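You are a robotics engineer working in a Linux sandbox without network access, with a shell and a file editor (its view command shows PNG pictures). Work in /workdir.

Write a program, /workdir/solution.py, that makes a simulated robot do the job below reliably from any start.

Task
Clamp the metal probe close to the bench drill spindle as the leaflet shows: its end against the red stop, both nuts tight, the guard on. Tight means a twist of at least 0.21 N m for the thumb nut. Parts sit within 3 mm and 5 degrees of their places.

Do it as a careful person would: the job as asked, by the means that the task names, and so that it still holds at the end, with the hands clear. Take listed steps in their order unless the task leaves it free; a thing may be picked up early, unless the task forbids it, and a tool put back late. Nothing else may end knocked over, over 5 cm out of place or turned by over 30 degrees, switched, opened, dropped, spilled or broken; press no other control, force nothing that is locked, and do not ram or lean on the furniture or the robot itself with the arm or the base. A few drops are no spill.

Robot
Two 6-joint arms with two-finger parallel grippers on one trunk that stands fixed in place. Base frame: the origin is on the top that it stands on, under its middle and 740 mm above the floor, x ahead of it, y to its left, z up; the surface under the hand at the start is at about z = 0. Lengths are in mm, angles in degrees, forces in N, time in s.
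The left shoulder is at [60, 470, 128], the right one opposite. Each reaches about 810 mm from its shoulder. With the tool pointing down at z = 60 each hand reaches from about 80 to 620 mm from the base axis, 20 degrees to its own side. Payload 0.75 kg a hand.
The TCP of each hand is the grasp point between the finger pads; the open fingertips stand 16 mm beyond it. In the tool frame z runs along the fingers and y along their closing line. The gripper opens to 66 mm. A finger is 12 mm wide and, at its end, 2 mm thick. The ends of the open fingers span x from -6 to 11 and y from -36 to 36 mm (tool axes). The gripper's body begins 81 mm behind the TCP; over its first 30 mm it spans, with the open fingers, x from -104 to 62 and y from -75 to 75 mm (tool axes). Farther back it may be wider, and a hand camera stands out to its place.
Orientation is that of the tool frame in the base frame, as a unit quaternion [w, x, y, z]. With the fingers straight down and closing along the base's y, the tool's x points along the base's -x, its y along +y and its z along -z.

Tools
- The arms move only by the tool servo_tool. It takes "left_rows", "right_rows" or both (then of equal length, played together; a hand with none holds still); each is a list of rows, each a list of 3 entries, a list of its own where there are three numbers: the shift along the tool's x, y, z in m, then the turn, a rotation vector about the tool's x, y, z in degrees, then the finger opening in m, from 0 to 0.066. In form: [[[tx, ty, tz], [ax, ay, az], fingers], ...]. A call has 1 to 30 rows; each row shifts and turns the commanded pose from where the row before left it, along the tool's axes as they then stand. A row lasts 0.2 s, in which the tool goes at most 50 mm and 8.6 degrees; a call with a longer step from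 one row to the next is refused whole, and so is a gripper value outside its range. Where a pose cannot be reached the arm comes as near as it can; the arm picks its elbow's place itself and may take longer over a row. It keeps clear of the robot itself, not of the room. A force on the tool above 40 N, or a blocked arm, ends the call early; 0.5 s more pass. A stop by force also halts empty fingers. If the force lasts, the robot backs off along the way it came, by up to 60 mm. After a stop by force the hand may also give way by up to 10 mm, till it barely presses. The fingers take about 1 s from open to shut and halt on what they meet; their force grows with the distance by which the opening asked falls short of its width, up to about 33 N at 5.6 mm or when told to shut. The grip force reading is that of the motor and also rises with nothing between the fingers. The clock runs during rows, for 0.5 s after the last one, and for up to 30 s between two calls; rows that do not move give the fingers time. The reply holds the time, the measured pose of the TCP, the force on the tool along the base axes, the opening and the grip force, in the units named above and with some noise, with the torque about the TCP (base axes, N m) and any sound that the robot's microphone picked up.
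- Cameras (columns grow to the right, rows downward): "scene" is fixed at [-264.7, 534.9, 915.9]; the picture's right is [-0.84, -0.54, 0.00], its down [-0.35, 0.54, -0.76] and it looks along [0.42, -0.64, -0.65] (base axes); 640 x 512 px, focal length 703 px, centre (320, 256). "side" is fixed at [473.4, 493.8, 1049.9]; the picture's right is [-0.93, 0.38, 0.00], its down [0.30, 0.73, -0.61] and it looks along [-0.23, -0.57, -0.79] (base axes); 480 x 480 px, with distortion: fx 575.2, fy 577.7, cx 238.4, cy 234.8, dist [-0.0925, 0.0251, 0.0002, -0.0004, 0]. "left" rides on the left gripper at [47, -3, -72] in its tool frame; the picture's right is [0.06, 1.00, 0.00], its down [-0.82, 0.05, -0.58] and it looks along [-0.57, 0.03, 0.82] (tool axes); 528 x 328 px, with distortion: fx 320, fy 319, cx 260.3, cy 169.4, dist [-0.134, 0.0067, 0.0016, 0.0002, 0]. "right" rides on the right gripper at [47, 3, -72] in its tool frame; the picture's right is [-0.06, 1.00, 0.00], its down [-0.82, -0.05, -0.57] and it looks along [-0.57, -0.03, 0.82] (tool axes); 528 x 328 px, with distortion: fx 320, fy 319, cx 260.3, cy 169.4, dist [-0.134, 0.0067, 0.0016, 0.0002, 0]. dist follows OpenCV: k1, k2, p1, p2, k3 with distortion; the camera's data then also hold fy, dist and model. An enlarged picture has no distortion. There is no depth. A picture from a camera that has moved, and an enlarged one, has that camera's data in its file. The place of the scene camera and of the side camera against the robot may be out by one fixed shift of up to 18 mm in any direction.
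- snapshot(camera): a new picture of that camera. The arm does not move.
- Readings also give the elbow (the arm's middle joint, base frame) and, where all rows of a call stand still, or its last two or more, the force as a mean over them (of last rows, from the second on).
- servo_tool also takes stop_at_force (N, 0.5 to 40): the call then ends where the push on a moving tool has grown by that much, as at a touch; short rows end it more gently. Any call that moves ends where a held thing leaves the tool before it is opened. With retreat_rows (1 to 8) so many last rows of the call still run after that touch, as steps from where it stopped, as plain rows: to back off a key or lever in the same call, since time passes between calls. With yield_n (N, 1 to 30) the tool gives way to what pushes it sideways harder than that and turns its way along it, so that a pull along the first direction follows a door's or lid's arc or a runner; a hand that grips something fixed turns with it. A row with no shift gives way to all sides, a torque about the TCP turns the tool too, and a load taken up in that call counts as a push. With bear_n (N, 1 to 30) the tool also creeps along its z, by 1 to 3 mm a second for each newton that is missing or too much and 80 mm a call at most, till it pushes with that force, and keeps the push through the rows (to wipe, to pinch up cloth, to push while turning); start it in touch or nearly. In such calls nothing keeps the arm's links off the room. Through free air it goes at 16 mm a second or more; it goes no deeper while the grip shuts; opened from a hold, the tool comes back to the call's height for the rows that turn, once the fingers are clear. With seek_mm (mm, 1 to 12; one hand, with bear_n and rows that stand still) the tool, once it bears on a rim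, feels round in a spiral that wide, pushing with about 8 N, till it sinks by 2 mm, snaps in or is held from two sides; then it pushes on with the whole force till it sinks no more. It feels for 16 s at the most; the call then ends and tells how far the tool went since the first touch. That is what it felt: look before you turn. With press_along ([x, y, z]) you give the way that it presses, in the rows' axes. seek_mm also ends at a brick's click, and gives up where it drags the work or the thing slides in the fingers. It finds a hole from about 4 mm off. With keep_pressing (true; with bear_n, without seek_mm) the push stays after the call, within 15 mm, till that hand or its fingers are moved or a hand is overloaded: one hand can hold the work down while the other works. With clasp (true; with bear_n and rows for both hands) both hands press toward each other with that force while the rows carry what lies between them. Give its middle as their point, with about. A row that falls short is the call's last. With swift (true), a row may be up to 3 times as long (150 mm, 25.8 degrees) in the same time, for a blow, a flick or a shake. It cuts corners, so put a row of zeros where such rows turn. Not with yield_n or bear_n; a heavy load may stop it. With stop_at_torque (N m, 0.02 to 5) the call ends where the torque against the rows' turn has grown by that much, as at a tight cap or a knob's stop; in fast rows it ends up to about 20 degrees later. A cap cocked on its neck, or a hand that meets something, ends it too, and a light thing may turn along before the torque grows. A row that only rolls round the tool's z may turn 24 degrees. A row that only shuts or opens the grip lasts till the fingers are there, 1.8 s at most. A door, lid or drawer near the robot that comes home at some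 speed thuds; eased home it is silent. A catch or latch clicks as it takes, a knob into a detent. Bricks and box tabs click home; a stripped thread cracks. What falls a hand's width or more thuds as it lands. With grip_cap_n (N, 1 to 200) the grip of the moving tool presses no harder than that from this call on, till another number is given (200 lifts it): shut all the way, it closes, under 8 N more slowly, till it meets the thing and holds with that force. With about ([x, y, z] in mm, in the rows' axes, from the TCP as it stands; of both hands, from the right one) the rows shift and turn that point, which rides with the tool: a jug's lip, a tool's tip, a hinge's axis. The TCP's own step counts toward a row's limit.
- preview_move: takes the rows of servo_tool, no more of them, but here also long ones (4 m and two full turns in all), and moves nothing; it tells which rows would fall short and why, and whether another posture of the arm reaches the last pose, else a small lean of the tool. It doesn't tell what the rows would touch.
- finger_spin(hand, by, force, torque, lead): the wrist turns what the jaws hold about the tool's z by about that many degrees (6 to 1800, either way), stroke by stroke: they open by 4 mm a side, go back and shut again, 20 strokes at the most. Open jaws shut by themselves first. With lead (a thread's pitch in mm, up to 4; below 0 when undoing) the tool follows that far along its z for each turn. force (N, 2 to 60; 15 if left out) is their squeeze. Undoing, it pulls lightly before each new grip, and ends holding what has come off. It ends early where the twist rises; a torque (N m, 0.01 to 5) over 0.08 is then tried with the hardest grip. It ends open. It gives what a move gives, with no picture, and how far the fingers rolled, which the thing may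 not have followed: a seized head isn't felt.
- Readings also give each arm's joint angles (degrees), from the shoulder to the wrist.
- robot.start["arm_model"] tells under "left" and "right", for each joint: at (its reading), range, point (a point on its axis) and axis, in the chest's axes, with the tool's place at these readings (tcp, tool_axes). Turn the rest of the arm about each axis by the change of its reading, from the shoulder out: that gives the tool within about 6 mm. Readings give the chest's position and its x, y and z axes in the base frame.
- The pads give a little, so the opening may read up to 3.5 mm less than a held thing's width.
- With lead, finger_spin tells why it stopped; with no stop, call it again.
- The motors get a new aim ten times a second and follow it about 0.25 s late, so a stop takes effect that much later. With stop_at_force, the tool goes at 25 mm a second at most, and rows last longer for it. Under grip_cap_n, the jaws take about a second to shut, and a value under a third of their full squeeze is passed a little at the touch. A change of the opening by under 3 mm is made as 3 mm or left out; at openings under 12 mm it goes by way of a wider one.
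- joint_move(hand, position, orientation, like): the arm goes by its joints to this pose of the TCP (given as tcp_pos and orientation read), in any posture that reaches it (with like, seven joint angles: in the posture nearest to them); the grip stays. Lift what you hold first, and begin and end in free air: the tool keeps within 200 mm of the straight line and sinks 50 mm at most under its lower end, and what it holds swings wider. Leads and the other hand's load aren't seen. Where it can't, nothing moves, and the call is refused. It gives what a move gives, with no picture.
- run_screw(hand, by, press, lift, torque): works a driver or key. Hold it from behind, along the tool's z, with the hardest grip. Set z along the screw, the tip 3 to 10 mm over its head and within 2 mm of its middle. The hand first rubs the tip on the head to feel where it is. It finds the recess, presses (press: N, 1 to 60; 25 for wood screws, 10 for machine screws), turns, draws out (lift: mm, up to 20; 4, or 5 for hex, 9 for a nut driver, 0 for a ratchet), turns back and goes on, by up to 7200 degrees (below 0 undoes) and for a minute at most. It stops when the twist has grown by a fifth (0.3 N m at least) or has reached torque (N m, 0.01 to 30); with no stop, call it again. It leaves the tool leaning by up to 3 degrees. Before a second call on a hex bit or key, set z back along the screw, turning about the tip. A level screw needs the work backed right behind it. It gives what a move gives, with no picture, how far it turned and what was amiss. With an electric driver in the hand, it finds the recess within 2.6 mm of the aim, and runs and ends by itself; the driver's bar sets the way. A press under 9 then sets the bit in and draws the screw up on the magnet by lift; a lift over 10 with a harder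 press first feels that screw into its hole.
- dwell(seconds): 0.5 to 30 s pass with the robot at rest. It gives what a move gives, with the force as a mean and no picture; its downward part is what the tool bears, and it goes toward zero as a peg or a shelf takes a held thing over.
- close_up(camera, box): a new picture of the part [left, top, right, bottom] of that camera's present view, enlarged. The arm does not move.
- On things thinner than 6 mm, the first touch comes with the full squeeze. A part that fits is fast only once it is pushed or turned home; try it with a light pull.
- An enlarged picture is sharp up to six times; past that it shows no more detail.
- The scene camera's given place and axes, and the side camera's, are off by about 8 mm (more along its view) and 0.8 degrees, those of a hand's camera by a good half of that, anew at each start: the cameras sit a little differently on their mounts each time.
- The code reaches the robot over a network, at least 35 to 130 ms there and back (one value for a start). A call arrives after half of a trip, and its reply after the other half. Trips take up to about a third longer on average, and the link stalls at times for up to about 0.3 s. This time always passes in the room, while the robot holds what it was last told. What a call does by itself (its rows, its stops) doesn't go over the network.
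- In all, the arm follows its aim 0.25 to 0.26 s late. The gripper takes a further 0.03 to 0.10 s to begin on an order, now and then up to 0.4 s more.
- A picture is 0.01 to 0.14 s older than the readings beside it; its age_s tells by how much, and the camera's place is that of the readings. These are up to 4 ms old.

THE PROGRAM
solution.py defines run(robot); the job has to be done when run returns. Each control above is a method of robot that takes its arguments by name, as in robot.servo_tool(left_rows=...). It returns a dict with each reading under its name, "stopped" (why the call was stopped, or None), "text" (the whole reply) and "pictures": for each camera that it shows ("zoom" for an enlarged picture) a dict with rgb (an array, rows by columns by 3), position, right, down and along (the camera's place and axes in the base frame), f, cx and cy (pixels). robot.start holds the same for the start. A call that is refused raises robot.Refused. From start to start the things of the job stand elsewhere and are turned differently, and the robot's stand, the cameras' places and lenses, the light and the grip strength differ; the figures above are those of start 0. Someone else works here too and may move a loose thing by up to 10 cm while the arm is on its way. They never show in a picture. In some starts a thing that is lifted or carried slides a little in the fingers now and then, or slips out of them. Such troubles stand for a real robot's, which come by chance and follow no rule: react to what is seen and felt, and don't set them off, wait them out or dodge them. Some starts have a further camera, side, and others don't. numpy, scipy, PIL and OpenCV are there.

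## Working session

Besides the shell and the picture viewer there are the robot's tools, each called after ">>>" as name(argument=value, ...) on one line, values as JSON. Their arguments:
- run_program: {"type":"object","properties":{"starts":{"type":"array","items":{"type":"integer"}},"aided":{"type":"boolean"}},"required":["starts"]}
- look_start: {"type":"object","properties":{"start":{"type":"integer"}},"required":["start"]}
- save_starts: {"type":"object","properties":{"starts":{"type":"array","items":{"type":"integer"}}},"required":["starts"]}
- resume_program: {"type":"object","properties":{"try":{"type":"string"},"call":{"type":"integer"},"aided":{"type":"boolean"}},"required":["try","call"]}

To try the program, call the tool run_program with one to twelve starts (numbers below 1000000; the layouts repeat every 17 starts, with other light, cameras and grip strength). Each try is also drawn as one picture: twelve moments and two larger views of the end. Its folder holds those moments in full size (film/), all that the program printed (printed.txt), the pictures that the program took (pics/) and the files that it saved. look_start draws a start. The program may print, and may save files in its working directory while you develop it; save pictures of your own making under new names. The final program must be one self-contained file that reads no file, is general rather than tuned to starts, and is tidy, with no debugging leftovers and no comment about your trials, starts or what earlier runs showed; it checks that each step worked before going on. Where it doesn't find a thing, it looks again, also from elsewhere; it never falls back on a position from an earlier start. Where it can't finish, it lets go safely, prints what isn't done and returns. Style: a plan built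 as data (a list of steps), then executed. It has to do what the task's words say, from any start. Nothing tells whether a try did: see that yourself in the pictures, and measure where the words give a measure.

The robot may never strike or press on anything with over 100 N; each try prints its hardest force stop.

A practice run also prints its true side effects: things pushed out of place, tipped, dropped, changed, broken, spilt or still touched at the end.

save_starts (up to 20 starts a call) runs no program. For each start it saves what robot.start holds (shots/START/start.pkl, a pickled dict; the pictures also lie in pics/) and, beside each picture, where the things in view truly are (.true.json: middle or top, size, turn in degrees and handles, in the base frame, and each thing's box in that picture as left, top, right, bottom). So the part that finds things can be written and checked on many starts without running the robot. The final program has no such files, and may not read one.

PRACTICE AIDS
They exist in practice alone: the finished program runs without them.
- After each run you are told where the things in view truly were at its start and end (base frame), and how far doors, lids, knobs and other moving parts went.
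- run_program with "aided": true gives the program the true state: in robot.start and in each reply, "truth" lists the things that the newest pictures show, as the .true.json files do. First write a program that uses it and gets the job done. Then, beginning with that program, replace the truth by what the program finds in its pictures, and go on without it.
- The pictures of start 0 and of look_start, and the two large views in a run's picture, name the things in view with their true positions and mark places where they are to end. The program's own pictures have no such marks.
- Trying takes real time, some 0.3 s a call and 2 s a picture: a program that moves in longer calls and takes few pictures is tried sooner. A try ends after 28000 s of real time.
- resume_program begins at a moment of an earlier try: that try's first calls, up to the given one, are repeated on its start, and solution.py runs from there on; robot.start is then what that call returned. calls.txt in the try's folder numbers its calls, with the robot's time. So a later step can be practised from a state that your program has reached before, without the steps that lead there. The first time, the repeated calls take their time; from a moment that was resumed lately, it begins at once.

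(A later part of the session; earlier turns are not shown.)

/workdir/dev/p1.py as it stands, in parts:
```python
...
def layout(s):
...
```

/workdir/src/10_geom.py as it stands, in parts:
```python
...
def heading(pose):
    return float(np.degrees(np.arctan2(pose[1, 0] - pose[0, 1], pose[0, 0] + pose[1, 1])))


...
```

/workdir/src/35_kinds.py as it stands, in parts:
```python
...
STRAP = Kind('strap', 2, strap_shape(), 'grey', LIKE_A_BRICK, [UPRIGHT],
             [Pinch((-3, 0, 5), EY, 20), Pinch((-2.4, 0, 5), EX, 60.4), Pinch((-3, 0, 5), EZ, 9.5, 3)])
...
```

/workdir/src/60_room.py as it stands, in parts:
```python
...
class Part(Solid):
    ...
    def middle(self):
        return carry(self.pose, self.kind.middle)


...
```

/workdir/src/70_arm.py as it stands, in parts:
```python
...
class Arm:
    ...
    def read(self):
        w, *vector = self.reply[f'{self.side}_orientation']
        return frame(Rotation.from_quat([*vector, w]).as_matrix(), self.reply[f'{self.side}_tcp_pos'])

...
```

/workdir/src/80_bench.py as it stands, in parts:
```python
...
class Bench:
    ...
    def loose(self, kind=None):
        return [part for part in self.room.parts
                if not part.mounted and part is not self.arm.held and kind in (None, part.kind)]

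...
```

```bash
cd /workdir; for s in 1 9 2 3 13 8 12 14; do echo "== $s"; grep -h "===== state\|TROUBLE\|FAILED\|Error\|STOP\|detour\|direct" runs/013_start$s/printed.txt | cut -c1-220 | sed 's/^ *#[0-9 #]*//' ; done
```

```text
== 1
===== state 1 call 36 clock 61.9 real 133 cpu 15
direct [234.65 -52.59  10.84] 35 0.0
===== state 5 call 64 clock 109.6 real 228 cpu 19
direct [ 220.05 -395.87    4.57] 25 0.0
===== state 7 call 89 clock 144.6 real 302 cpu 21
direct [ 289.23 -380.42    4.59] 35 0.0
===== state 9 call 113 clock 175.5 real 363 cpu 23
direct [ 365.82 -405.79    8.46] 35 0.0
STOP clock: 379.4
STOP clock: 384.0
STOP clock: 388.6
===== state 11 call 199 clock 393.0 real 868 cpu 26
== 9
===== state 0 call 46 clock 87.9 real 169 cpu 20
direct [ 133.04 -145.17    9.64] 35 0.0
===== state 4 call 72 clock 127.3 real 250 cpu 23
direct [ 203.82 -307.73    4.77] 35 0.0
===== state 6 call 101 clock 162.2 real 330 cpu 25
direct [ 338.22 -432.74    4.05] 35 0.0
===== state 8 call 127 clock 203.4 real 412 cpu 29
direct [ 420.28 -383.11    8.8 ] 35 0.0
STOP clock: 455.5
STOP clock: 459.8
STOP clock: 464.1
===== state 11 call 250 clock 468.4 real 1030 cpu 34
== 2
===== state 1 call 44 clock 86.6 real 165 cpu 21
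direct [ 111.93 -163.67   10.17] 25 0.0
===== state 5 call 68 clock 120.3 real 239 cpu 23
direct [ 234.42 -372.67    4.88] 35 0.0
===== state 7 call 93 clock 151.4 real 306 cpu 25
direct [ 296.15 -381.1     4.8 ] 35 0.0
===== state 9 call 122 clock 190.0 real 389 cpu 28
direct [ 356.79 -394.86    8.55] 0 0.0
===== state 11 call 150 clock 415.9 real 730 cpu 30
== 3
===== state 0 call 52 clock 99.0 real 184 cpu 23
direct [268.44  73.52  10.27] 35 0.0
===== state 1 call 77 clock 145.3 real 283 cpu 32
direct [173.43 -24.14  10.18] 30 0.0
===== state 2 call 106 clock 192.2 real 376 cpu 34
direct [291.64 -35.73  17.1 ] 0 0.0
===== state 3 call 131 clock 233.8 real 459 cpu 37
direct [ 204.04 -186.29   25.52] 10 0.0
TROUBLE the probe lies otherwise than it seemed to
direct [ 204.04 -182.62   14.65] 10 6.0
===== state 10 call 165 clock 283.5 real 553 cpu 42
direct [422.23  -0.82  29.02] 40 0.0
===== state 11 call 192 clock 330.6 real 651 cpu 45
== 13
===== state 0 call 40 clock 75.0 real 143 cpu 17
direct [193.68 -28.37  10.87] 30 0.0
===== state 1 call 66 clock 116.8 real 230 cpu 22
direct [233.25  33.68  11.28] 20 0.0
TROUBLE the arm does not get where it should
direct [233.75  32.89  11.84] 20 0.0
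TROUBLE the arm does not get where it should
direct [233.72  33.08  11.96] 20 0.0
===== state 2 call 104 clock 177.3 real 346 cpu 27
direct [409.44 -11.76  16.63] 30 0.0
TROUBLE there is no free way for the arm
TROUBLE there is no free way for the arm
TROUBLE there is no free way for the arm
FAILED there is no free way for the arm
===== state 3 call 120 clock 211.9 real 416 cpu 37
direct [ 149.26 -225.58   25.92] 10 0.0
TROUBLE the probe lies otherwise than it seemed to
direct [ 149.44 -224.49   16.47] 10 6.0
TROUBLE the probe has moved
direct [ 149.07 -226.25   16.07] 10 6.0
===== state 4 call 177 clock 287.8 real 558 cpu 42
detour [ 229.56 -498.5     3.92] 20 0.0 0 [ 262.08 -458.8     0.      0.      0.     30.  ]
direct [ 260.7  -460.04    6.64] 35 6.0
===== state 11 call 221 clock 353.4 real 697 cpu 48
== 8
===== state 0 call 42 clock 77.9 real 154 cpu 18
direct [281.37  64.89  10.71] 35 0.0
===== state 4 call 69 clock 121.1 real 249 cpu 22
direct [ 338.13 -496.67    5.42] 35 6.0
===== state 6 call 97 clock 166.4 real 343 cpu 27
direct [ 230.44 -425.05    4.53] 35 0.0
===== state 8 call 120 clock 196.0 real 408 cpu 29
direct [ 356.86 -395.01    8.61] 35 0.0
STOP clock: 423.1
STOP clock: 426.9
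STOP clock: 430.7
===== state 11 call 249 clock 434.8 real 974 cpu 33
== 12
===== state 2 call 30 clock 51.4 real 98 cpu 10
direct [250.65 -53.2   16.87] 0 0.0
===== state 10 call 58 clock 94.2 real 189 cpu 13
TROUBLE there is no way to hold the guard
TROUBLE there is no way to hold the guard
TROUBLE there is no way to hold the guard
FAILED there is no way to hold the guard
===== state 0 call 58 clock 94.2 real 192 cpu 16
direct [180.2  -99.27  10.95] 30 0.0
===== state 1 call 85 clock 136.2 real 278 cpu 19
direct [246.61  61.1   11.59] 25 0.0
===== state 3 call 110 clock 172.3 real 356 cpu 22
direct [ 176.77 -275.39   25.83] 10 0.0
===== state 11 call 139 clock 211.2 real 432 cpu 25
== 14
===== state 1 call 44 clock 79.8 real 158 cpu 18
direct [  99.88 -139.34   11.89] 35 0.0
===== state 5 call 69 clock 119.2 real 245 cpu 21
direct [ 210.73 -402.55    4.86] 30 0.0
===== state 7 call 95 clock 154.4 real 321 cpu 24
direct [ 209.85 -475.95    4.74] 35 0.0
===== state 9 call 118 clock 182.3 real 378 cpu 25
direct [ 388.32 -388.21    8.73] 0 0.0
===== state 11 call 148 clock 377.7 real 697 cpu 27
```

```bash
cd /workdir; sed -n '/===== the thumb nut/,$p' runs/013_start1/printed.txt | grep -v "plate \[" | cut -c1-330
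```

```text
===== the thumb nut by the end stop
direct [ 365.82 -405.79    8.46] 35 0.0
      #49       #50   measure [ 365.42 -405.67   -0.77    0.63    0.23   -0.18] 0.59 0.5
  settle 0 [0.71 1.72 1.23] 0.35 [ 0.21 -0.03 -0.08 -0.18 -0.25  0.06]
  settle 1 [ 0.63  0.95 -0.8 ] 0.03 [-0.04  0.03  0.06 -0.15 -0.33 -0.04]
      #51       #52   measure [ 365.32 -405.46   -0.77    1.63    0.11   -0.52] 0.63 0.1
  at grasp [ 0.85  0.54 -0.07  0.1   0.04  0.15] [ 366.63 -403.04    9.57]
  gripped 28.9 33.0 [ 0.7   0.6   0.31  0.02 -0.03  0.13]
  stroke 165 [39.42 23.28 93.31 -3.45 98.21 -5.23]
      #53       #54   held [ 0.25 -1.35  0.74 -2.12  1.02  0.  ] 0.67 width 28.6
  settle 0 [ 1.7  -0.49 -0.23] 0.34 [ 0.03 -0.32  0.34  0.08 -0.36 -0.09]
  settle 1 [1.48 0.25 0.58] 0.3 [ 0.08 -0.41  0.48  0.27 -0.35 -0.17]
  settle 2 [-1.53 -0.58 -1.49] 0.32 [ 0.2  -0.53  0.76  0.25 -0.49  0.12]
  settle 3 [-0.01  0.07  1.15] 0.32 [ 0.17 -0.57  0.52  0.2  -0.42  0.11]
      #55       #56   held [-0.04 -0.34  0.13 -1.13  0.12 -0.01] 0.67 width 28.6
  on tip 13.0 [  7.73   0.26 -10.38  -0.02  -0.32   0.12] [2.8, 1.8, 3.0]
  turned 0 213.8 13.0 7.7 28.6 [0.15, 0.17, 0.08] [5.8, 0.4, -2.0] None 
      #57       #58   nut [-0.21  0.12  7.46  0.69 -0.06  0.  ] 0.69 [{'centre': [311.0, -281.0, 77.0], 'yaw': 69.0, 'tilt': 0}]
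  turned 1 225.2 7.5 8.9 28.6 [0.23, 0.27, 0.12] [-2.8, -6.6, 13.9] None 
  turned 2 237.6 7.5 7.4 28.6 [0.23, 0.14, 0.14] [1.1, -3.4, 5.3] None 
  turned 3 249.5 7.5 7.7 28.9 [0.03, 0.26, 0.19] [6.9, 0.8, 0.9] None 
  turned 4 261.6 6.9 7.6 28.2 [0.08, 0.34, 0.14] [8.3, 2.2, -0.7] None 
      #59       #60   nut [-0.03  0.05  5.2   0.57 -0.07  0.  ] 0.69 [{'centre': [311.0, -281.0, 75.0], 'yaw': 132.0, 'tilt': 0}]
  turned 5 274.5 5.2 6.6 28.9 [0.11, 0.28, 0.1] [0.2, -3.7, 6.8] None 
  turned 6 287.0 4.6 5.2 28.2 [0.11, 0.31, 0.17] [5.1, 0.2, 2.2] None 
  turned 7 299.6 4.1 4.6 28.9 [0.06, 0.26, 0.09] [-0.6, -5.0, 6.3] None 
  turned 8 312.7 3.5 5.1 28.6 [0.16, 0.37, 0.16] [-1.9, -6.5, 7.3] None 
      #61       #62   nut [-0.02  0.11  2.88  0.73 -0.03 -0.  ] 0.7 [{'centre': [311.0, -281.0, 73.0], 'yaw': -167.0, 'tilt': 0}]
  turned 9 324.6 2.9 3.0 28.9 [0.05, 0.36, 0.12] [6.8, 1.0, -0.2] None 
  turned 10 337.3 2.3 3.9 28.6 [0.23, 0.34, 0.12] [-2.7, -6.5, 7.4] None 
  turned 11 349.8 1.7 2.9 29.2 [0.15, 0.24, 0.13] [-6.8, -10.3, 9.2] None 
  turned 12 361.0 1.2 2.0 28.6 [-0.11, 0.29, 0.17] [5.4, 0.6, -0.2] None 
      #63       #64   nut [ 0.08  0.24  0.62  0.18 -0.28  0.  ] 0.69 [{'centre': [311.0, -281.0, 70.0], 'yaw': -108.0, 'tilt': 0}]
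  turned 13 373.2 0.6 1.7 29.2 [0.03, 0.27, 0.35] [1.9, -2.4, 4.0] None 
STOP clock: 379.4
left_tcp_pos: [300.6, 470.6, 324.4]
left_orientation: [-0.007, 0.0, 1.0, 0.001]
left_ft_force: [-0.2, 0.5, 0.9]
left_wrist_torque: [0.0, 0.03, -0.02]
left_gripper_width: 66.0
left_finger_force: 0.1
left_joint angles: [0.0, -19.1, 0.0, 91.0, -0.1, 108.9, -0.1]
left_elbow: [18.0, 470.1, 431.0]
right_tcp_pos: [322.4, -277.8, 85.6]
right_orientation: [-0.315, -0.284, 0.899, -0.109]
right_
  turned 14 379.4 0.0 2.1 28.6 [0.07, 0.27, -0.21] [2.8, 2.1, 2.1] stopped in row 4 (right hand): the torque grew by the amount asked; the commanded pose is now the measured one torque grew by the amount asked; the commanded pose is now the measured one
      #65       #66   nut [ 0.1   0.18  0.09  0.59 -0.28  0.  ] 0.7 [{'centre': [311.0, -281.0, 70.0], 'yaw': 81.0, 'tilt': 0}]
STOP clock: 384.0
left_tcp_pos: [300.6, 470.6, 324.4]
left_orientation: [-0.007, 0.0, 1.0, 0.001]
left_ft_force: [-0.1, 0.4, -0.2]
left_wrist_torque: [0.01, -0.01, -0.01]
left_gripper_width: 66.0
left_finger_force: 0.1
left_joint angles: [0.0, -19.1, 0.0, 91.0, -0.1, 108.9, -0.1]
left_elbow: [18.0, 470.1, 431.0]
right_tcp_pos: [320.0, -279.6, 81.3]
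right_orientation: [-0.315, -0.281, 0.9, -0.108]
right
  turned 15 384.0 0.1 -2.2 28.2 [0.08, 0.34, -0.2] [1.7, 0.0, 1.3] stopped in row 4 (right hand): the torque grew by the amount asked; the commanded pose is now the measured one torque grew by the amount asked; the commanded pose is now the measured one
      #67       #68   nut [ 0.29  0.17 -0.05  0.52 -0.24  0.  ] 0.71 [{'centre': [311.0, -281.0, 70.0], 'yaw': 80.0, 'tilt': 0}]
STOP clock: 388.6
left_tcp_pos: [300.6, 470.6, 324.4]
left_orientation: [-0.007, 0.0, 1.0, 0.001]
left_ft_force: [0.8, 0.3, 0.3]
left_wrist_torque: [-0.02, 0.03, 0.01]
left_gripper_width: 66.0
left_finger_force: 0.0
left_joint angles: [0.0, -19.1, 0.0, 91.0, -0.1, 108.9, -0.1]
left_elbow: [18.0, 470.1, 431.0]
right_tcp_pos: [320.5, -279.6, 82.0]
right_orientation: [-0.315, -0.278, 0.901, -0.108]
right_
  turned 16 388.6 -0.1 -1.4 28.6 [0.08, 0.4, -0.21] [1.6, 1.5, 1.7] stopped in row 5 (right hand): the torque grew by the amount asked; the commanded pose is now the measured one torque grew by the amount asked; the commanded pose is now the measured one
      #69       #70   nut [ 0.27  0.01 -0.    0.59 -0.33  0.  ] 0.69 [{'centre': [311.0, -281.0, 70.0], 'yaw': 79.0, 'tilt': 0}]

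===== state 11 call 199 clock 393.0 real 868 cpu 26

                                                                                                                                                                                                                                                                                                                                          
```

```bash
cd /workdir; for s in 9 8; do sed -n '/===== the thumb nut/,$p' runs/013_start$s/printed.txt | grep "turned\|nut \[\|on tip\|stroke" | cut -c1-150| sed 's/^ *#[0-9 #]*//'; done; for s in 2 14; do sed -n '/===== the thumb nut/,$p' runs/013_start$s/printed.txt | grep -v "plate \[\|^left\|^right\|settle" | cut -c1-300| sed 's/^ *#[0-9 #]*//' | head -40; done
```

```text
  stroke 95 [29.21 20.24 98.16 31.54 80.29 53.58]
  on tip 10.8 [ 6.54  0.26 -8.45  0.09 -0.02 -0.06] [0.2, 0.2, 4.0]
  turned 0 239.7 10.8 6.9 28.8 [-0.02, 0.28, -0.04] [2.0, 0.3, 3.2] None 
nut [-0.84  0.19  7.14  0.05  0.22  0.  ] 0.67 [{'centre': [311.0, -195.0, 77.0], 'yaw': -152.0, 'tilt': 0}]
  turned 1 248.9 7.1 6.6 29.1 [0.01, 0.25, -0.03] [-2.4, -3.0, 7.1] None 
  turned 2 256.9 7.1 5.7 29.1 [-0.03, 0.22, 0.03] [-2.0, -5.0, 8.6] None 
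  turned 3 265.4 6.2 5.7 28.8 [-0.09, 0.32, 0.0] [4.3, 2.2, 1.0] None 
  turned 4 274.2 5.8 5.3 28.5 [0.02, 0.24, 0.03] [0.4, -1.8, 4.2] None 
nut [-0.98  0.21  5.69  0.06  0.66  0.  ] 0.69 [{'centre': [311.0, -195.0, 76.0], 'yaw': -173.0, 'tilt': 0}]
  turned 5 282.4 5.7 5.0 28.5 [-0.07, 0.24, 0.03] [-0.4, -1.2, 5.1] None 
  turned 6 290.9 5.4 4.5 28.8 [-0.03, 0.28, 0.0] [3.3, 2.8, 0.5] None 
  turned 7 300.0 5.0 4.6 29.1 [-0.09, 0.26, 0.01] [-1.9, -2.2, 7.0] None 
  turned 8 309.6 4.7 3.7 29.1 [0.0, 0.28, -0.04] [-1.6, -1.7, 5.2] None 
nut [-0.78  0.59  4.33  0.27  0.43  0.  ] 0.67 [{'centre': [311.0, -195.0, 75.0], 'yaw': 170.0, 'tilt': 0}]
  turned 9 318.5 4.3 3.9 28.8 [-0.01, 0.28, 0.03] [-0.1, -1.8, 5.8] None 
  turned 10 326.8 4.0 3.1 28.5 [0.09, 0.27, 0.01] [-2.1, -3.5, 6.5] None 
  turned 11 336.7 3.7 2.1 28.5 [0.0, 0.2, 0.02] [-1.7, -1.7, 5.1] None 
  turned 12 345.9 3.3 2.6 28.5 [0.04, 0.27, 0.03] [-0.7, -0.5, 5.9] None 
nut [-0.73  0.33  3.04  0.2   0.86  0.  ] 0.67 [{'centre': [311.0, -195.0, 73.0], 'yaw': 153.0, 'tilt': 0}]
  turned 13 355.6 3.0 2.2 28.5 [-0.08, 0.34, 0.03] [0.6, 0.8, 4.8] None 
  turned 14 364.7 2.7 1.1 28.5 [-0.05, 0.37, 0.03] [1.6, 1.2, 2.6] None 
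  turned 15 373.1 2.4 -0.2 28.5 [-0.08, 0.34, 0.04] [0.7, 0.4, 1.7] None 
  turned 16 381.9 2.1 1.0 28.8 [-0.02, 0.34, 0.0] [1.1, 1.0, 4.1] None 
nut [-1.01  0.09  1.89  0.19  0.63  0.  ] 0.66 [{'centre': [311.0, -195.0, 72.0], 'yaw': 148.0, 'tilt': 0}]
  turned 17 391.7 1.9 0.9 29.1 [-0.05, 0.22, 0.0] [-1.6, -1.9, 5.4] None 
  turned 18 400.5 1.6 1.1 29.1 [0.0, 0.3, 0.04] [2.1, 1.7, 3.1] None 
  turned 19 410.1 1.2 -0.7 29.1 [0.02, 0.28, 0.05] [2.3, 3.9, 1.8] None 
  turned 20 419.6 0.9 -0.8 28.5 [0.0, 0.32, 0.05] [-0.3, -0.6, 4.0] None 
nut [-0.69  0.18  0.43  0.06  0.42 -0.  ] 0.67 [{'centre': [311.0, -195.0, 71.0], 'yaw': 129.0, 'tilt': 0}]
  turned 21 428.9 0.4 -1.3 28.2 [-0.06, 0.24, 0.04] [-2.9, -2.8, 5.9] None 
  turned 22 438.4 0.1 -0.9 28.5 [-0.01, 0.26, 0.02] [-1.6, -1.0, 5.5] None 
  turned 23 447.6 -0.2 -1.6 28.2 [-0.06, 0.2, 0.06] [-4.2, -4.2, 7.3] None 
  turned 24 455.5 -0.5 -1.4 28.2 [-0.09, -0.1, -0.26] [-3.0, 1.9, -0.6] stopped in row 11 (right hand): the torque grew by the amount asked; the comma
nut [-0.75  0.28 -0.58 -0.46  0.62  0.  ] 0.69 [{'centre': [311.0, -195.0, 70.0], 'yaw': 161.0, 'tilt': 0}]
  turned 25 459.8 -0.5 -1.8 28.5 [0.1, -0.18, -0.51] [-7.3, -2.0, -0.6] stopped in row 4 (right hand): the torque grew by the amount asked; the comman
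nut [-0.86  0.38 -0.55  0.14  0.79  0.  ] 0.67 [{'centre': [311.0, -195.0, 70.0], 'yaw': 157.0, 'tilt': 0}]
  turned 26 464.1 -0.5 -0.8 28.5 [-0.08, 0.05, -0.32] [-5.8, -1.4, -0.2] stopped in row 5 (right hand): the torque grew by the amount asked; the comma
nut [-0.97  0.34 -0.93  0.    0.99  0.  ] 0.68 [{'centre': [311.0, -195.0, 70.0], 'yaw': 153.0, 'tilt': 0}]
  stroke 90 [ 29.7   17.74 102.15  32.16  78.53  53.06]
  on tip 12.0 [ 6.93  0.57 -9.54  0.48  0.05 -0.08] [1.8, 0.0, 2.9]
  turned 0 226.1 12.0 7.8 28.7 [-0.06, 0.37, 0.06] [4.7, 3.8, 2.7] None 
nut [ 0.12  0.13  7.44 -0.11 -0.05 -0.  ] 0.69 [{'centre': [311.0, -195.0, 77.0], 'yaw': 3.0, 'tilt': 0}]
  turned 1 233.6 7.4 8.3 28.6 [0.03, 0.23, 0.04] [-0.4, -1.9, 10.6] None 
  turned 2 241.5 7.4 7.6 28.4 [0.1, 0.23, 0.06] [1.2, -0.3, 8.5] None 
  turned 3 249.0 7.4 7.4 28.4 [0.03, 0.33, 0.05] [3.9, 4.2, 4.1] None 
  turned 4 257.5 7.1 7.6 28.4 [-0.14, 0.35, 0.14] [5.7, 5.8, 2.0] None 
nut [ 0.14  0.07  5.99 -0.28  0.08 -0.  ] 0.69 [{'centre': [311.0, -195.0, 76.0], 'yaw': 7.0, 'tilt': 0}]
  turned 5 266.0 6.0 7.2 28.4 [0.02, 0.43, 0.06] [4.3, 4.6, 3.2] None 
  turned 6 273.6 5.7 6.1 28.4 [-0.03, 0.36, 0.05] [2.3, 1.6, 4.7] None 
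  turned 7 281.1 5.4 5.4 28.4 [0.06, 0.29, 0.05] [3.9, 3.0, 2.6] None 
  turned 8 289.2 5.1 5.5 28.4 [-0.03, 0.37, 0.03] [2.7, 2.6, 5.4] None 
nut [-0.02  0.    4.5  -0.04  0.46  0.  ] 0.7 [{'centre': [311.0, -195.0, 75.0], 'yaw': 8.0, 'tilt': 0}]
  turned 9 297.0 4.5 5.0 28.4 [-0.1, 0.38, 0.07] [3.9, 2.0, 5.7] None 
  turned 10 304.4 4.2 4.0 28.4 [-0.09, 0.32, 0.06] [7.7, 7.4, 0.9] None 
  turned 11 312.8 3.9 3.6 28.4 [0.11, 0.37, 0.13] [4.4, 3.6, 3.1] None 
  turned 12 320.9 3.6 3.5 28.4 [-0.01, 0.42, 0.08] [5.0, 4.1, 2.5] None 
nut [ 0.04 -0.12  3.57 -0.27  0.29  0.  ] 0.7 [{'centre': [311.0, -195.0, 74.0], 'yaw': 8.0, 'tilt': 0}]
  turned 13 328.6 3.6 3.4 28.4 [-0.01, 0.36, 0.1] [6.2, 5.0, 0.8] None 
  turned 14 336.7 3.3 3.7 28.4 [0.04, 0.41, 0.11] [5.2, 3.0, 3.3] None 
  turned 15 344.6 2.9 3.2 28.4 [-0.18, 0.3, 0.07] [5.2, 3.5, 1.1] None 
  turned 16 352.2 2.6 2.5 28.4 [0.15, 0.28, 0.06] [5.3, 5.0, 1.9] None 
nut [ 0.18 -0.11  2.44 -0.28  0.37  0.  ] 0.7 [{'centre': [311.0, -195.0, 72.0], 'yaw': 9.0, 'tilt': 0}]
  turned 17 359.5 2.4 2.2 28.2 [0.15, 0.31, 0.08] [3.5, 3.6, 2.0] None 
  turned 18 367.1 2.1 1.7 28.4 [0.13, 0.26, 0.09] [2.5, 0.4, 4.0] None 
  turned 19 375.4 1.8 1.8 28.4 [0.05, 0.38, 0.08] [4.1, 2.0, 5.0] None 
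  turned 20 383.7 1.5 0.8 28.2 [0.16, 0.29, 0.08] [5.5, 5.0, 1.1] None 
nut [ 0.14 -0.33  0.83 -0.3   0.4   0.  ] 0.7 [{'centre': [311.0, -195.0, 71.0], 'yaw': 9.0, 'tilt': 0}]
  turned 21 391.4 0.8 1.3 28.2 [0.02, 0.43, 0.04] [3.5, 2.8, 3.8] None 
  turned 22 398.9 0.5 -0.3 28.4 [0.1, 0.39, 0.08] [5.8, 5.0, 0.4] None 
  turned 23 406.8 0.2 -0.2 28.4 [0.1, 0.28, 0.08] [6.0, 3.7, 1.7] None 
  turned 24 414.6 -0.1 -0.5 28.4 [-0.13, 0.38, 0.07] [6.5, 6.1, 1.3] None 
nut [-0.01 -0.16 -0.24 -0.31  0.6   0.  ] 0.69 [{'centre': [311.0, -195.0, 70.0], 'yaw': 8.0, 'tilt': 0}]
  turned 25 423.1 -0.2 -1.3 28.4 [-0.08, -0.36, -0.44] [-4.4, 1.9, 0.3] stopped in row 10 (right hand): the torque grew by the amount asked; the comma
nut [ 0.14 -0.27 -0.52 -0.3   0.51  0.  ] 0.7 [{'centre': [311.0, -195.0, 70.0], 'yaw': -47.0, 'tilt': 0}]
  turned 26 426.9 -0.5 0.7 28.6 [0.13, -0.19, -0.47] [-6.6, -0.7, 0.6] stopped in row 4 (right hand): the torque grew by the amount asked; the command
nut [ 0.25  0.16 -0.33 -0.52 -0.07 -0.  ] 0.67 [{'centre': [311.0, -195.0, 70.0], 'yaw': -52.0, 'tilt': 0}]
  turned 27 430.7 -0.3 1.2 28.6 [0.03, -0.04, -0.31] [-6.0, -0.8, 0.2] stopped in row 4 (right hand): the torque grew by the amount asked; the command
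nut [ 0.14  0.04 -0.17 -0.37  0.3   0.  ] 0.69 [{'centre': [311.0, -195.0, 70.0], 'yaw': -53.0, 'tilt': 0}]
===== the thumb nut by the end stop
direct [ 356.79 -394.86    8.55] 0 0.0
measure [ 355.87 -395.43   -0.37    0.32    0.22   -0.09] 0.59 1.2
measure [ 356.08 -395.1     0.09    0.52    0.32   -0.12] 0.6 0.6
  at grasp [-0.95 -0.57 -0.63  0.06 -0.08  0.1 ] [ 357.29 -397.29    9.69]
  gripped 29.1 30.2 [-1.2  -0.66 -0.15  0.16 -0.15  0.11]
held [ 0.95 -0.09  0.04 -0.7  -0.82 -0.  ] 0.7 width 29.1
held [-0.06  0.08 -0.07  0.13  0.15 -0.  ] 0.69 width 29.1
  on tip 15.0 [ -0.73   0.34 -15.02  -0.16   0.17   0.13] [-1.1, 0.6, 15.7]
  spin 0 276.7 0.7 [-2.75  0.88 -0.66  0.48 -0.07 64.09] None | clock: 276.7
strokes: 3
nut [-0.31 -0.17  7.43 -0.03  0.2  -0.  ] 0.78 [{'centre': [311.0, -281.0, 77.0], 'yaw': 154.0, 'tilt': 0}]
  spin 1 348.2 -9.0 [-3.83  0.83  9.02  2.02 -0.11 66.63] None | clock: 348.2
strokes: 3
nut [ 0.15 -0.11 -4.07 -0.42 -0.09  0.  ] 0.31 [{'centre': [311.0, -281.0, 77.0], 'yaw': 151.0, 'tilt': 0}]
  spin 2 413.6 -16.5 [-0.57  0.63 16.5   3.02  0.1  51.9 ] None | clock: 413.6
strokes: 2
nut [ -0.66  -0.53 -17.56  -1.63  -1.74  -0.  ] 0.23 [{'centre': [311.0, -281.0, 77.0], 'yaw': 92.0, 'tilt': 0}]

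===== state 11 call 150 clock 415.9 real 730 cpu 30

                                                                                                                                                                                                                                                                                                            
===== the thumb nut by the end stop
direct [ 388.32 -388.21    8.73] 0 0.0
measure [ 387.86 -387.84   -0.85   -0.64    0.08   -0.03] 0.55 0.7
measure [ 388.   -387.83   -0.57   -0.51    0.25   -0.18] 0.6 0.3
  at grasp [ 0.42  1.3  -1.34  0.05 -0.01 -0.11] [ 388.33 -383.82    9.73]
  gripped 28.1 32.4 [ 0.41  0.25  0.17  0.12  0.09 -0.12]
held [ 0.09  0.5  -0.29  0.8   0.23 -0.  ] 0.7 width 28.1
held [-0.07  0.01  0.03 -0.06  0.08 -0.  ] 0.7 width 28.1
  on tip 11.8 [ -0.59   0.26 -11.79  -0.1   -0.07  -0.35] [1.1, 1.7, 3.5]
  spin 0 254.7 11.8 [ -2.5   -0.6  -11.77   0.85  -0.07  -0.97] None | clock: 254.7
strokes: 3
nut [ 0.21 -0.16  7.14  0.36  0.49  0.  ] 0.66 [{'centre': [311.0, -281.0, 77.0], 'yaw': 137.0, 'tilt': 0}]
  spin 1 311.2 12.4 [ -0.17   1.11 -12.35   1.82  -0.33  57.38] None | clock: 311.2
strokes: 6
nut [ 0.13 -0.46  5.75 -0.15  0.04 -0.  ] 0.7 [{'centre': [311.0, -281.0, 75.0], 'yaw': 140.0, 'tilt': 0}]
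  spin 2 373.0 13.9 [  -0.73    4.09  -13.83    0.79    0.62 -103.65] the grip shut on nothing | clock: 373.0
strokes: 3
stopped: the grip shut on nothing
nut [ 0.31  0.42  4.78  0.72 -0.52  0.  ] 0.68 [{'centre': [311.0, -281.0, 74.0], 'yaw': 118.0, 'tilt': 0}]
  spin 3 375.4 13.9 [  -0.73    4.09  -13.83    0.79    0.62 -103.65] the jaws are shut, and hold nothing | clock: 375.4
strokes: 0
stopped: the jaws are shut, and hold nothing
nut [ 0.22  0.4   4.79  0.69 -0.39  0.  ] 0.67 [{'centre': [311.0, -281.0, 74.0], 'yaw': 118.0, 'tilt': 0}]

===== state 11 call 148 clock 377.7 real 697 cpu 27

                                                                                                                                                                                                                                                                                                            
```

```bash
cd /workdir; f() { sed -n "/$2/,/$3/p" runs/013_start$1/printed.txt | grep -v "plate \[\|^left\|^right" | cut -c1-200 | sed 's/^ *//; s/  */ /g'; }; f 3 "===== the probe" "state 10"; f 13 "===== the cradle by the end" "state 4"
```

```text
===== the probe
direct [ 204.04 -186.29 25.52] 10 0.0
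#56 #57 ranged [ 204.04 -182.62 14.65] 0.04957066461309978 0.51
TROUBLE the probe lies otherwise than it seemed to
direct [ 204.04 -182.62 14.65] 10 6.0
#58 #59 ranged [ 204. -185.85 20.23] 0.34490817111667127 0.58
settle 0 [ 0.8 -1.25 -0.26] 0.16 [-0.02 -0.31 0.16 0.27 -0.32 -0.41]
#60 #61 measure [ 204.58 -184.8 20.23 13.45 -120.15 -120.86] 0.54 1.2
at grasp [ 1.56 -0.99 0.94 -0.09 0.01 -0.08] [ 202.84 -172.72 18.86]
gripped 2.5 33.1 [ 1.5 -1.49 1.3 0.09 -0.14 -0.07]
#62 #63 held [-0.91 -0.12 0.68 0. -0.02 0. ] 0.7 width 2.5
settle 0 [-0.32 -0.35 -0.31] 0.18 [-0.05 -0.07 -0.06 0.26 -0.21 -0.33]
#64 #65 held [-0.01 -0.05 0.26 0. -0.04 0. ] 0.76 width 2.5
down [-0.77 0.75 1.62 -0.06 0.26 -0.23] [1.0, 0.2, 4.5]
#66 #67 held [-0.06 0.18 -1.07 0. 0.13 0. ] 0.73 width 2.5
slid [-5.68 0.57 2.28 0.39 0.07 0.29] [6.9, 5.1, -3.7]
#68 #69 result [-0.07 -0.01 -0.64 0. -0.04 0. ] 0.65

===== state 10 call 165 clock 283.5 real 553 cpu 42
===== the cradle by the end stop
direct [233.25 33.68 11.28] 20 0.0
#31 #32 measure [234.76 32.96 -0.16 0.28 -0.05 0.84] 0.71 1.1
settle 0 [ 0.1 -1.38 -9.69] 1.12 [ 0.18 -1.01 1.15 0.3 -0.82 -0.02]
TROUBLE the arm does not get where it should
direct [233.75 32.89 11.84] 20 0.0
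#33 #34 measure [234.69 33.17 -0.04 0.37 0.15 0.77] 0.72 0.2
settle 0 [ 0.42 -1.59 -7.88] 0.69 [ 0.17 -1.25 1.5 0.47 -0.97 -0.07]
TROUBLE the arm does not get where it should
direct [233.72 33.08 11.96] 20 0.0
#35 #36 measure [234.68 32.8 -0.19 0.38 0.16 0.79] 0.72 0.4
settle 0 [ 0.07 -1.53 -3.98] 0.77 [ 0.21 -1.1 1.27 0.49 -0.66 -0.05]
settle 1 [-0.38 -0.64 -3.29] 0.43 [ 0.17 -1.43 1.37 0.74 -0.84 -0.25]
settle 2 [-0.51 0.68 -0.76] 0.33 [ 0.19 -1.5 1.4 0.67 -0.89 -0.09]
#37 #38 measure [234.7 32.82 0.05 0.33 0.15 0.83] 0.77 0.2
at grasp [ 0.72 -0.13 1.23 0.01 0.06 -0.02] [228.9 32.56 6.47]
gripped 27.7 32.1 [ 0.12 -0.54 3.13 -0.01 0.06 0.1 ]
#39 #40 held [-0.15 -0.37 -0.3 0.02 -0.25 -0.03] 0.78 width 27.7
settle 0 [-1.29 0.47 2.18] 0.96 [ 0.1 -1.43 1.05 0.52 -0.53 -0.15]
settle 1 [-0.53 1.21 0.63] 0.24 [ 0.11 -0.77 0.57 0.3 -0.1 0.01]
settle 2 [-0.43 -0.4 0.22] 0.14 [-0.03 -0.86 0.76 0.26 -0.32 -0.05]
#41 #42 held [ 0.03 0. 0.13 0. -0.01 0.01] 0.78 width 27.7
down 51.0 52.2 [ 17.95 -0.97 -48.87 -0.15 -0.17 0.26] [1.9, 0.9, 1.3]
down 33.0 33.9 [ 11.63 -0.82 -31.7 -0.23 -0.19 0.2 ] [0.8, 0.1, 1.3]
down -4 -0.8 [-0.56 -0.74 0.79 -0.18 -0.12 0.32] [-0.5, -1.8, 6.7]
#43 #44 result [-0.02 -0.4 -1.09 0.46 0.33 -0.55] 0.77

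===== state 2 call 104 clock 177.3 real 346 cpu 27
===== the end stop
direct [409.44 -11.76 16.63] 30 0.0
#45 #46 measure [408.09 -12.46 -0.91 0.19 0.18 0.28] 0.65 1.6
settle 0 [ 1.04 -1.06 -0.07] 0.17 [ 0.12 -0.89 0.97 0.26 -0.55 0.31]
#47 #48 measure [409.22 -12.54 -0.75 0.17 -1.48 -0.06] 0.75 0.6
at grasp [ 0.09 0.72 0.56 -0.31 -0.15 -0.31] [411.35 -14.08 14.52]
gripped 20.5 32.1 [ 0.92 0.49 0.86 -0.28 0.21 -0.29]
TROUBLE there is no free way for the arm
TROUBLE there is no free way for the arm
TROUBLE there is no free way for the arm
FAILED there is no free way for the arm
#49 #50 held [-0.5 -0.3 0.3 0.4 1.06 -0.01] 0.79 width 20.5

===== state 3 call 120 clock 211.9 real 416 cpu 37
===== the probe
direct [ 149.26 -225.58 25.92] 10 0.0
#51 #52 ranged [ 149.44 -224.49 16.47] 0.1958272477553038 0.52
TROUBLE the probe lies otherwise than it seemed to
direct [ 149.44 -224.49 16.47] 10 6.0
#53 #54 ranged [ 149.07 -226.25 16.07] 0.1584476483427011 0.51
settle 0 [1.35 0.48 1.5 ] 0.56 [ 0.27 -0.63 0.31 0.77 -0.32 0.11]
settle 1 [-0.39 0.44 0.43] 0.32 [ 0.31 -0.39 0.29 0.94 -0.22 -0.08]
#55 #56 measure [ 149.49 -227.66 16.07 18.72 117.32 117.64] 0.29 1.5
TROUBLE the probe has moved
direct [ 149.07 -226.25 16.07] 10 6.0
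#57 #58 ranged [ 150.65 -221.14 15.84] 0.2134560176615139 0.53
settle 0 [ 1.82 -0.07 0.63] 0.15 [ 0.15 -0.41 0.11 0.97 -0.11 -0.37]
settle 1 [-0.68 0.5 1.15] 0.34 [ 0.35 -0.36 0.15 1.03 -0.11 -0.23]
#59 #60 measure [ 151.79 -221.88 15.84 18.19 117.57 118. ] 0.46 1.4
at grasp [ 0.1 0.49 -0.96 0.01 0.06 -0.21] [ 155.54 -208.47 16.07]
gripped 2.5 31.9 [-0.03 0.31 -0.47 0.18 -0.05 0.38]
#61 #62 held [-0.07 0.26 -1.47 0.01 1.93 -0.01] 0.69 width 2.7
settle 0 [0.43 2.55 2.11] 0.55 [ 0.21 -0.24 0.19 0.68 -0.18 0.43]
settle 1 [ 0.1 1.35 -0.08] 0.22 [ 0.12 -0.23 0.45 0.46 -0.3 0.14]
settle 2 [ 0.08 -0.26 0.22] 0.11 [ 0. -0.39 0.64 0.46 -0.41 -0.1 ]
#63 #64 held [ 0.92 0.19 -1.07 -0. -0.88 0.01] 0.49 width 1.1
settle 0 [ 0.79 -0.55 0.17] 0.26 [ 0. -0.39 0.64 0.46 -0.41 -0.1 ]
settle 1 [-0.4 0.24 -0.06] 0.26 [ 0.14 -0.38 0.65 0.38 -0.4 -0.09]
#65 #66 held [-0.04 0.18 -1.04 -0. -0.06 -0.01] 0.51 width 0.9
settle 0 [-1.4 0.79 0.26] 0.1 [ 0.14 -0.38 0.65 0.38 -0.4 -0.09]
settle 1 [-0.14 -0.66 -0.21] 0.34 [ 0. -0.28 0.54 0.31 -0.35 -0.16]
#67 #68 held [ 0.03 0.28 -1.62 0. -0.05 -0.02] 0.52 width 0.9
down [-1.04 1.33 1.7 -0.5 0.02 -0.24] [2.2, 1.0, 4.7]
#69 #70 held [-0.01 0.19 -1.07 0. 0.06 -0.01] 0.56 width 0.9
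slid [-5.94 0.87 1.7 -0.06 -0.14 0.04] [6.9, 5.6, -1.7]
#71 #72 result [ 0.02 -0.01 1.9 0.01 0.08 0. ] 0.6

===== state 4 call 177 clock 287.8 real 558 cpu 42
```

```bash
cd /workdir; cat dev/sh.py; python3 dev/sh.py 013_start13 51 52 55 59r 63r 67r
```

```text
"""usage: sh.py RUN n n n ... (n: picture numbers; suffix r = raw) -> pics/m.png"""
exec(open('/workdir/dev/lib.py').read())
D=load(sys.argv[1]); ims=[]
for a in sys.argv[2:]:
    raw=a.endswith('r'); i=int(a.rstrip('r')); d=D[i]; v=viewof(d)
    nxt=D[min(i+(1 if 'dist' not in d['pic'] else 2),len(D)-1)]
    items=[] if raw else [(PLATE,d['plate'])]+[(KIND[n].shape,p) for n,p,m,h in d['parts']]
    k=min(1.0,700/v.size[0]) if v.size[0]>600 else 700/v.size[0]
    im=overlay(v,items,k=k,gain=1.3).copy()
    cv2.putText(im,'#%d'%i,(5,18),0,0.6,(255,255,0),2); ims.append(im)
mont(ims,2)
```

View /workdir/pics/m.png

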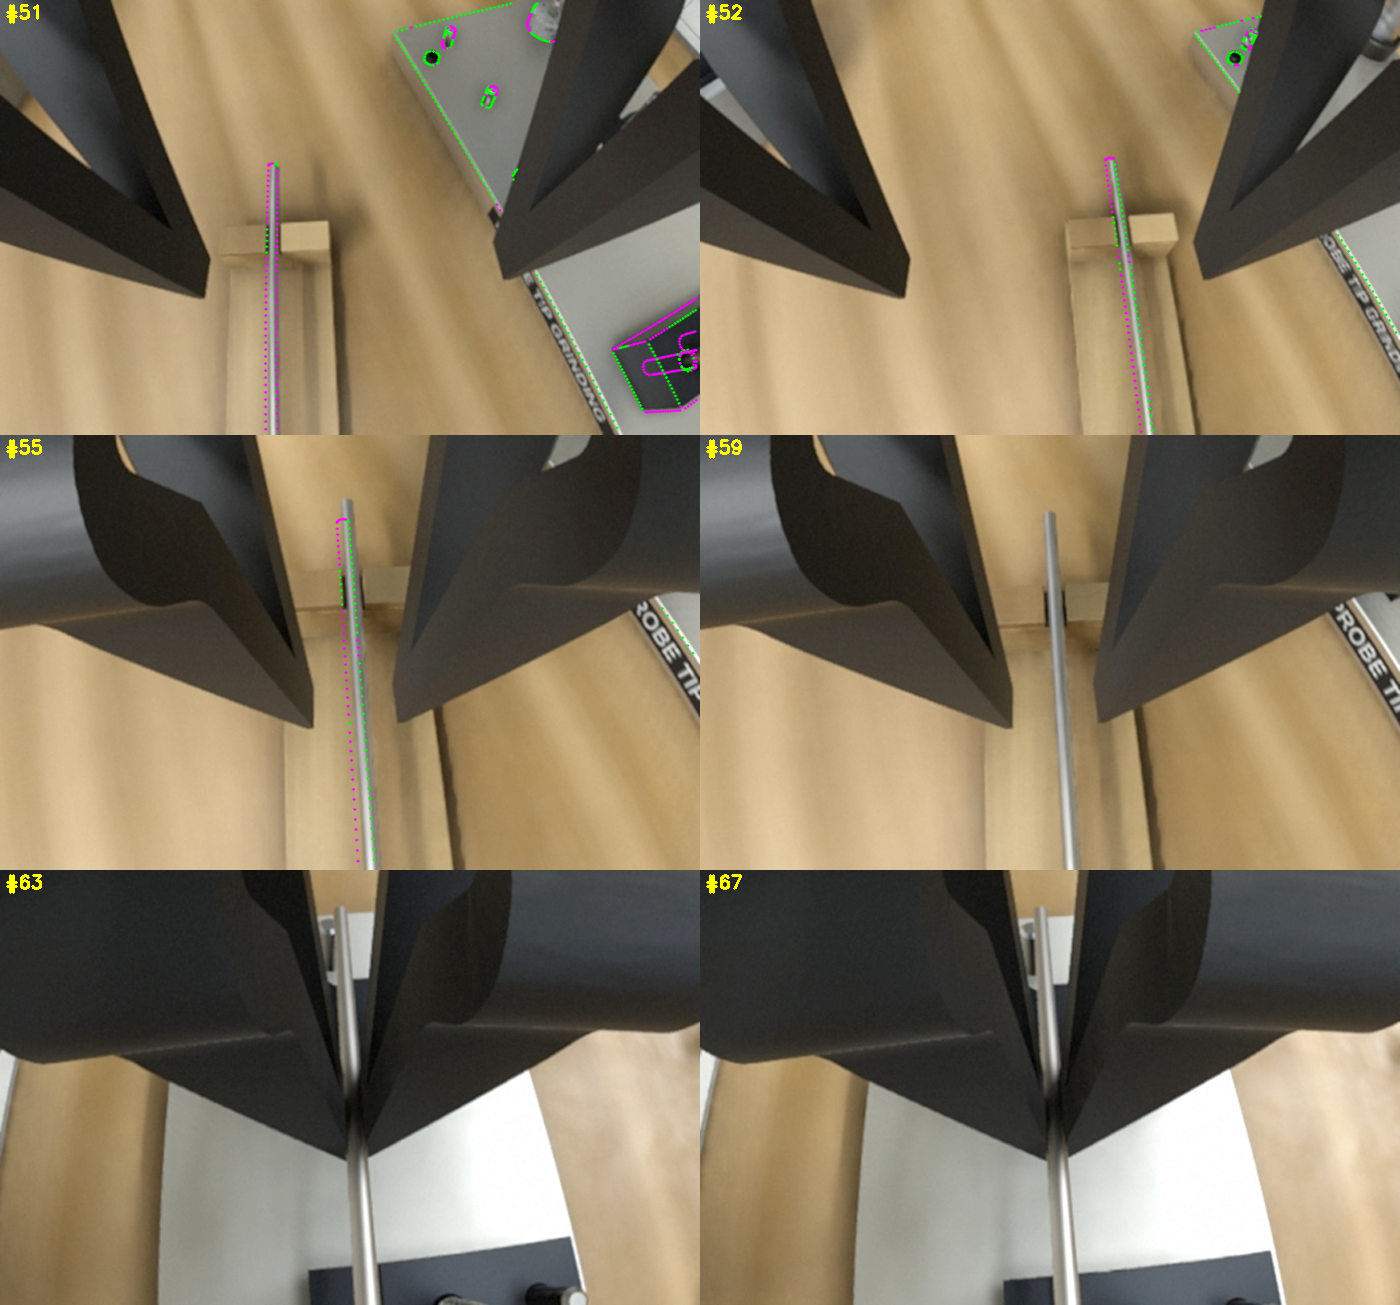

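```bash
cd /workdir; (python3 dev/p1.py 0 2 4 6 8 10 12 14 16 > /tmp/p_a.txt 2>&1 &  python3 dev/p1.py 1 3 5 7 9 11 13 15 > /tmp/p_b.txt 2>&1; wait); cat /tmp/p_a.txt /tmp/p_b.txt | sort -n | sed 's/([0-9]s)//g; s/[0-9]*:L[-0-9]*\/c0\/m\(1[0-9]\|[6-9]\)\b//g; s/  */ /g'
cat > /tmp/a.py <<'E'
exec(open('/workdir/dev/p1.py').read().split("if __name__")[0])
for s in (5,7,6,14,15):
    b=layout(s); print(s,[(p.middle.round().tolist(),round(heading(p.pose)),round(np.hypot(p.middle[0]-60,p.middle[1]+470)), round(np.degrees(np.arctan2(p.middle[1]+470,p.middle[0]-60)))) for p in b.loose(STRAP)])
print(b.arm.chain.limits, b.arm.chain.crook, b.arm.chain.upper,b.arm.chain.fore,b.arm.chain.hand)
E
python3 /tmp/a.py
```

```text
0 4:[[ 225. -424.] L25 c0 a0 > [ 322. -460.] 0]L35/c6/m6 5:[[ 144. -351.] L35 c6 a0 > [ 122. -101.] -29]L30/c0/m12 10:FAIL
1 4:[[ 215. -398.] L20 c0 a0 > [ 242. -439.] 29]L40/c6/m6 
2 1:[[280. 83.] L10 c0 a-30 > [ 121. -140.] 0]L35/c0/m11 2:L30/c0/m3 4:[[ 231. -380.] L10 c0 a0 > [ 122. -140.] 0]L35/c0/m11 5:L30/c0/m5 
3 4:L35/c6/m6 5:[[ 173. -366.] L-35 c0 a-30 > [ 122. -241.] -29]L35/c0/m12 10:L45/c0/m5
4 4:[[ 224. -387.] L10 c0 a0 > [ 122. -160.] 0]L35/c0/m12 10:FAIL
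5 0:L20/c0/m1 4:[[ 193. -445.] L45 c0 a0 > [ 400. -482.] -90]L30/c0/m12 5:FAIL 
6 4:[[ 94. -320.] L-40 c0 a0 > [ 122. -139.] 29]L35/c0/m12 5:L40/c0/m1 
7 0:L20/c0/m1 2:L-35/c0/m2 4:[[ 196. -352.] L-45 c0 a0 > [ 200. -138.] 90]L25/c0/m9 5:FAIL 
8 2:L30/c0/m2 4:L35/c6/m6 10:L40/c0/m5
9 4:[[ 187. -310.] L20 c0 a0 > [ 122. -160.] 0]L35/c0/m12 
10 4:[[ 144. -342.] L30 c0 a30 > [ 420. -482.] -90]L30/c0/m12 5:L30/c0/m2 
11 4:[[ 200. -363.] L20 c0 a0 > [ 302. -420.] 0]L35/c6/m6 5:L40/c0/m5 10:FAIL
12 4:[[ 226. -388.] L10 c0 a0 > [ 122. -160.] 0]L35/c0/m12 10:[[352. 9.] L5 c6 a0 > [ 160. -140.] 0]L40/c0/m10
13 2:L30/c0/m3 4:[[ 224. -499.] L25 c0 a0 > [ 242. -479.] 29]L35/c6/m6 
14 4:[[ 210. -401.] L30 c0 a0 > [ 282. -420.] 0]L35/c6/m6 5:[[ 105. -338.] L40 c6 a0 > [ 122. -121.] -29]L25/c0/m11 
15 0:L20/c0/m1 4:L40/c6/m-4 5:[[ 110. -329.] L35 c0 a30 > [ 201. -118.] 59]L20/c0/m9 
16 0:[[173. 12.] L0 c0 a0 > [140. -39.] 59]L30/c0/m9 4:[[ 203. -477.] L35 c0 a0 > [ 282. -480.] 0]L35/c6/m6 5:L35/c0/m5 10:[[326. -8.] L5 c6 a0 > [ 140. -140.] 0]L40/c0/m10
5 [([145.0, -371.0, 5.0], 7, 130, 49), ([193.0, -445.0, 5.0], -24, 135, 11)]
7 [([196.0, -352.0, 5.0], -29, 180, 41), ([97.0, -347.0, 5.0], -12, 128, 73)]
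6 [([94.0, -320.0, 5.0], 29, 154, 77), ([158.0, -378.0, 5.0], 0, 134, 43)]
14 [([105.0, -338.0, 5.0], -3, 139, 71), ([210.0, -401.0, 5.0], 2, 165, 25)]
15 [([110.0, -329.0, 5.0], 2, 150, 70), ([213.0, -415.0, 5.0], 41, 163, 20)]
[[-175.  175.]
 [-104.   70.]
 [   2.  178.]
 [-175.  175.]
 [-105.  126.]
 [-175.  175.]] 11.230924122995036 305.8604420319829 300.0153329415015 199.8172414983252
```

```bash
cd /workdir; cat dev/base.py | head -60; cat runs/012_start1/printed.txt | cut -c1-200 | head -40
```

```text
import numpy as np, pickle, time
from PIL import Image
from scipy.spatial.transform import Rotation as Rot
np.set_printoptions(precision=2, suppress=True, linewidth=200)
def q2R(q): return Rot.from_quat([q[1],q[2],q[3],q[0]]).as_matrix()
def R2q(R):
    q=Rot.from_matrix(R).as_quat(); return [float(q[3]),float(q[0]),float(q[1]),float(q[2])]
def Rz(a): return Rot.from_euler('z',a,degrees=True).as_matrix()
def Ry(a): return Rot.from_euler('y',a,degrees=True).as_matrix()
def Rx(a): return Rot.from_euler('x',a,degrees=True).as_matrix()
DOWN=np.diag([-1.,1,-1])
class Arm:
    def __init__(s,robot,hand='right'):
        s.r=robot; s.h=hand; s.last=robot.start; s.p,s.R=s.pose(); s.g=s.last[hand+'_gripper_width']; s.log=[]
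    def pose(s): return np.array(s.last[s.h+'_tcp_pos'],float), q2R(s.last[s.h+'_orientation'])
    def rows(s,p,R,g=None,v=30,w=7,hold=0):
        if g is None: g=s.g
        p=np.array(p,float)
        rv=Rot.from_matrix(s.R.T@R).as_rotvec()
        n=int(max(1,np.ceil(np.linalg.norm(p-s.p)/v),np.ceil(np.degrees(np.linalg.norm(rv))/w)))
        out=[]; Rc=s.R
        for i in range(n):
            out.append([list(map(float,Rc.T@(p-s.p)/n/1000)),list(map(float,np.degrees(rv)/n)),g/1000])
            Rc=Rc@Rot.from_rotvec(rv/n).as_matrix()
        out+=[[[0,0,0],[0,0,0],g/1000]]*hold
        s.p,s.R,s.g=p,R,g
        return out
    def go(s,p,R,g=None,v=30,w=7,hold=0,**kw):
        rows=s.rows(p,R,g,v,w,hold)
        for i in range(0,len(rows),30):
            s.last=s.r.servo_tool(**{s.h+'_rows':rows[i:i+30]},**kw)
        pm,Rm=s.pose()
        print('go',s.p,'err',pm-s.p,np.degrees(Rot.from_matrix(Rm@s.R.T).as_rotvec()),'F',s.last[s.h+'_ft_force'],'J',s.last[s.h+'_joint angles'],'t',s.last['clock'],s.last['stopped'], list(s.last.get('pictures',{})))
        return s.last
def save(pic,name,rot=False):
    a=pic['rgb']
    Image.fromarray(a[::-1,::-1] if rot else a).save(name+'.png')
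    pickle.dump(dict(pic),open(name+'.pkl','wb'))
def proj(pic,P):
    P=np.atleast_2d(np.array(P,float))-pic['position']
    z=P@pic['along']; x=P@pic['right']/z; y=P@pic['down']/z
    d=pic.get('dist')
    if d is not None:
        r2=x*x+y*y; k=1+d[0]*r2+d[1]*r2*r2
        x,y=x*k+2*d[2]*x*y+d[3]*(r2+2*x*x), y*k+d[2]*(r2+2*y*y)+2*d[3]*x*y
    return np.c_[pic['cx']+pic['f']*x, pic['cy']+pic.get('fy',pic['f'])*y]
def look(robot,name,P=None,halfs=(),cam='right'):
    r=robot.snapshot(camera=cam); pic=r['pictures'][cam]; save(pic,name,True)
    for j,h in enumerate(halfs):
        u,v=proj(pic,P)[0]
        r=robot.close_up(camera=cam,box=[int(u-h),int(v-h*.62),int(u+h),int(v+h*.62)]); save(r['pictures']['zoom'],f'{name}_{j}',True)
    return pic
dwell real 7.38 sim 5.7
still real 8.07 sim 4.6
snap real 1.19 sim 0.0
zoom real 1.16 sim 0.0
move real 2.93 sim 2.3
previews 260 103.96931052207947
```

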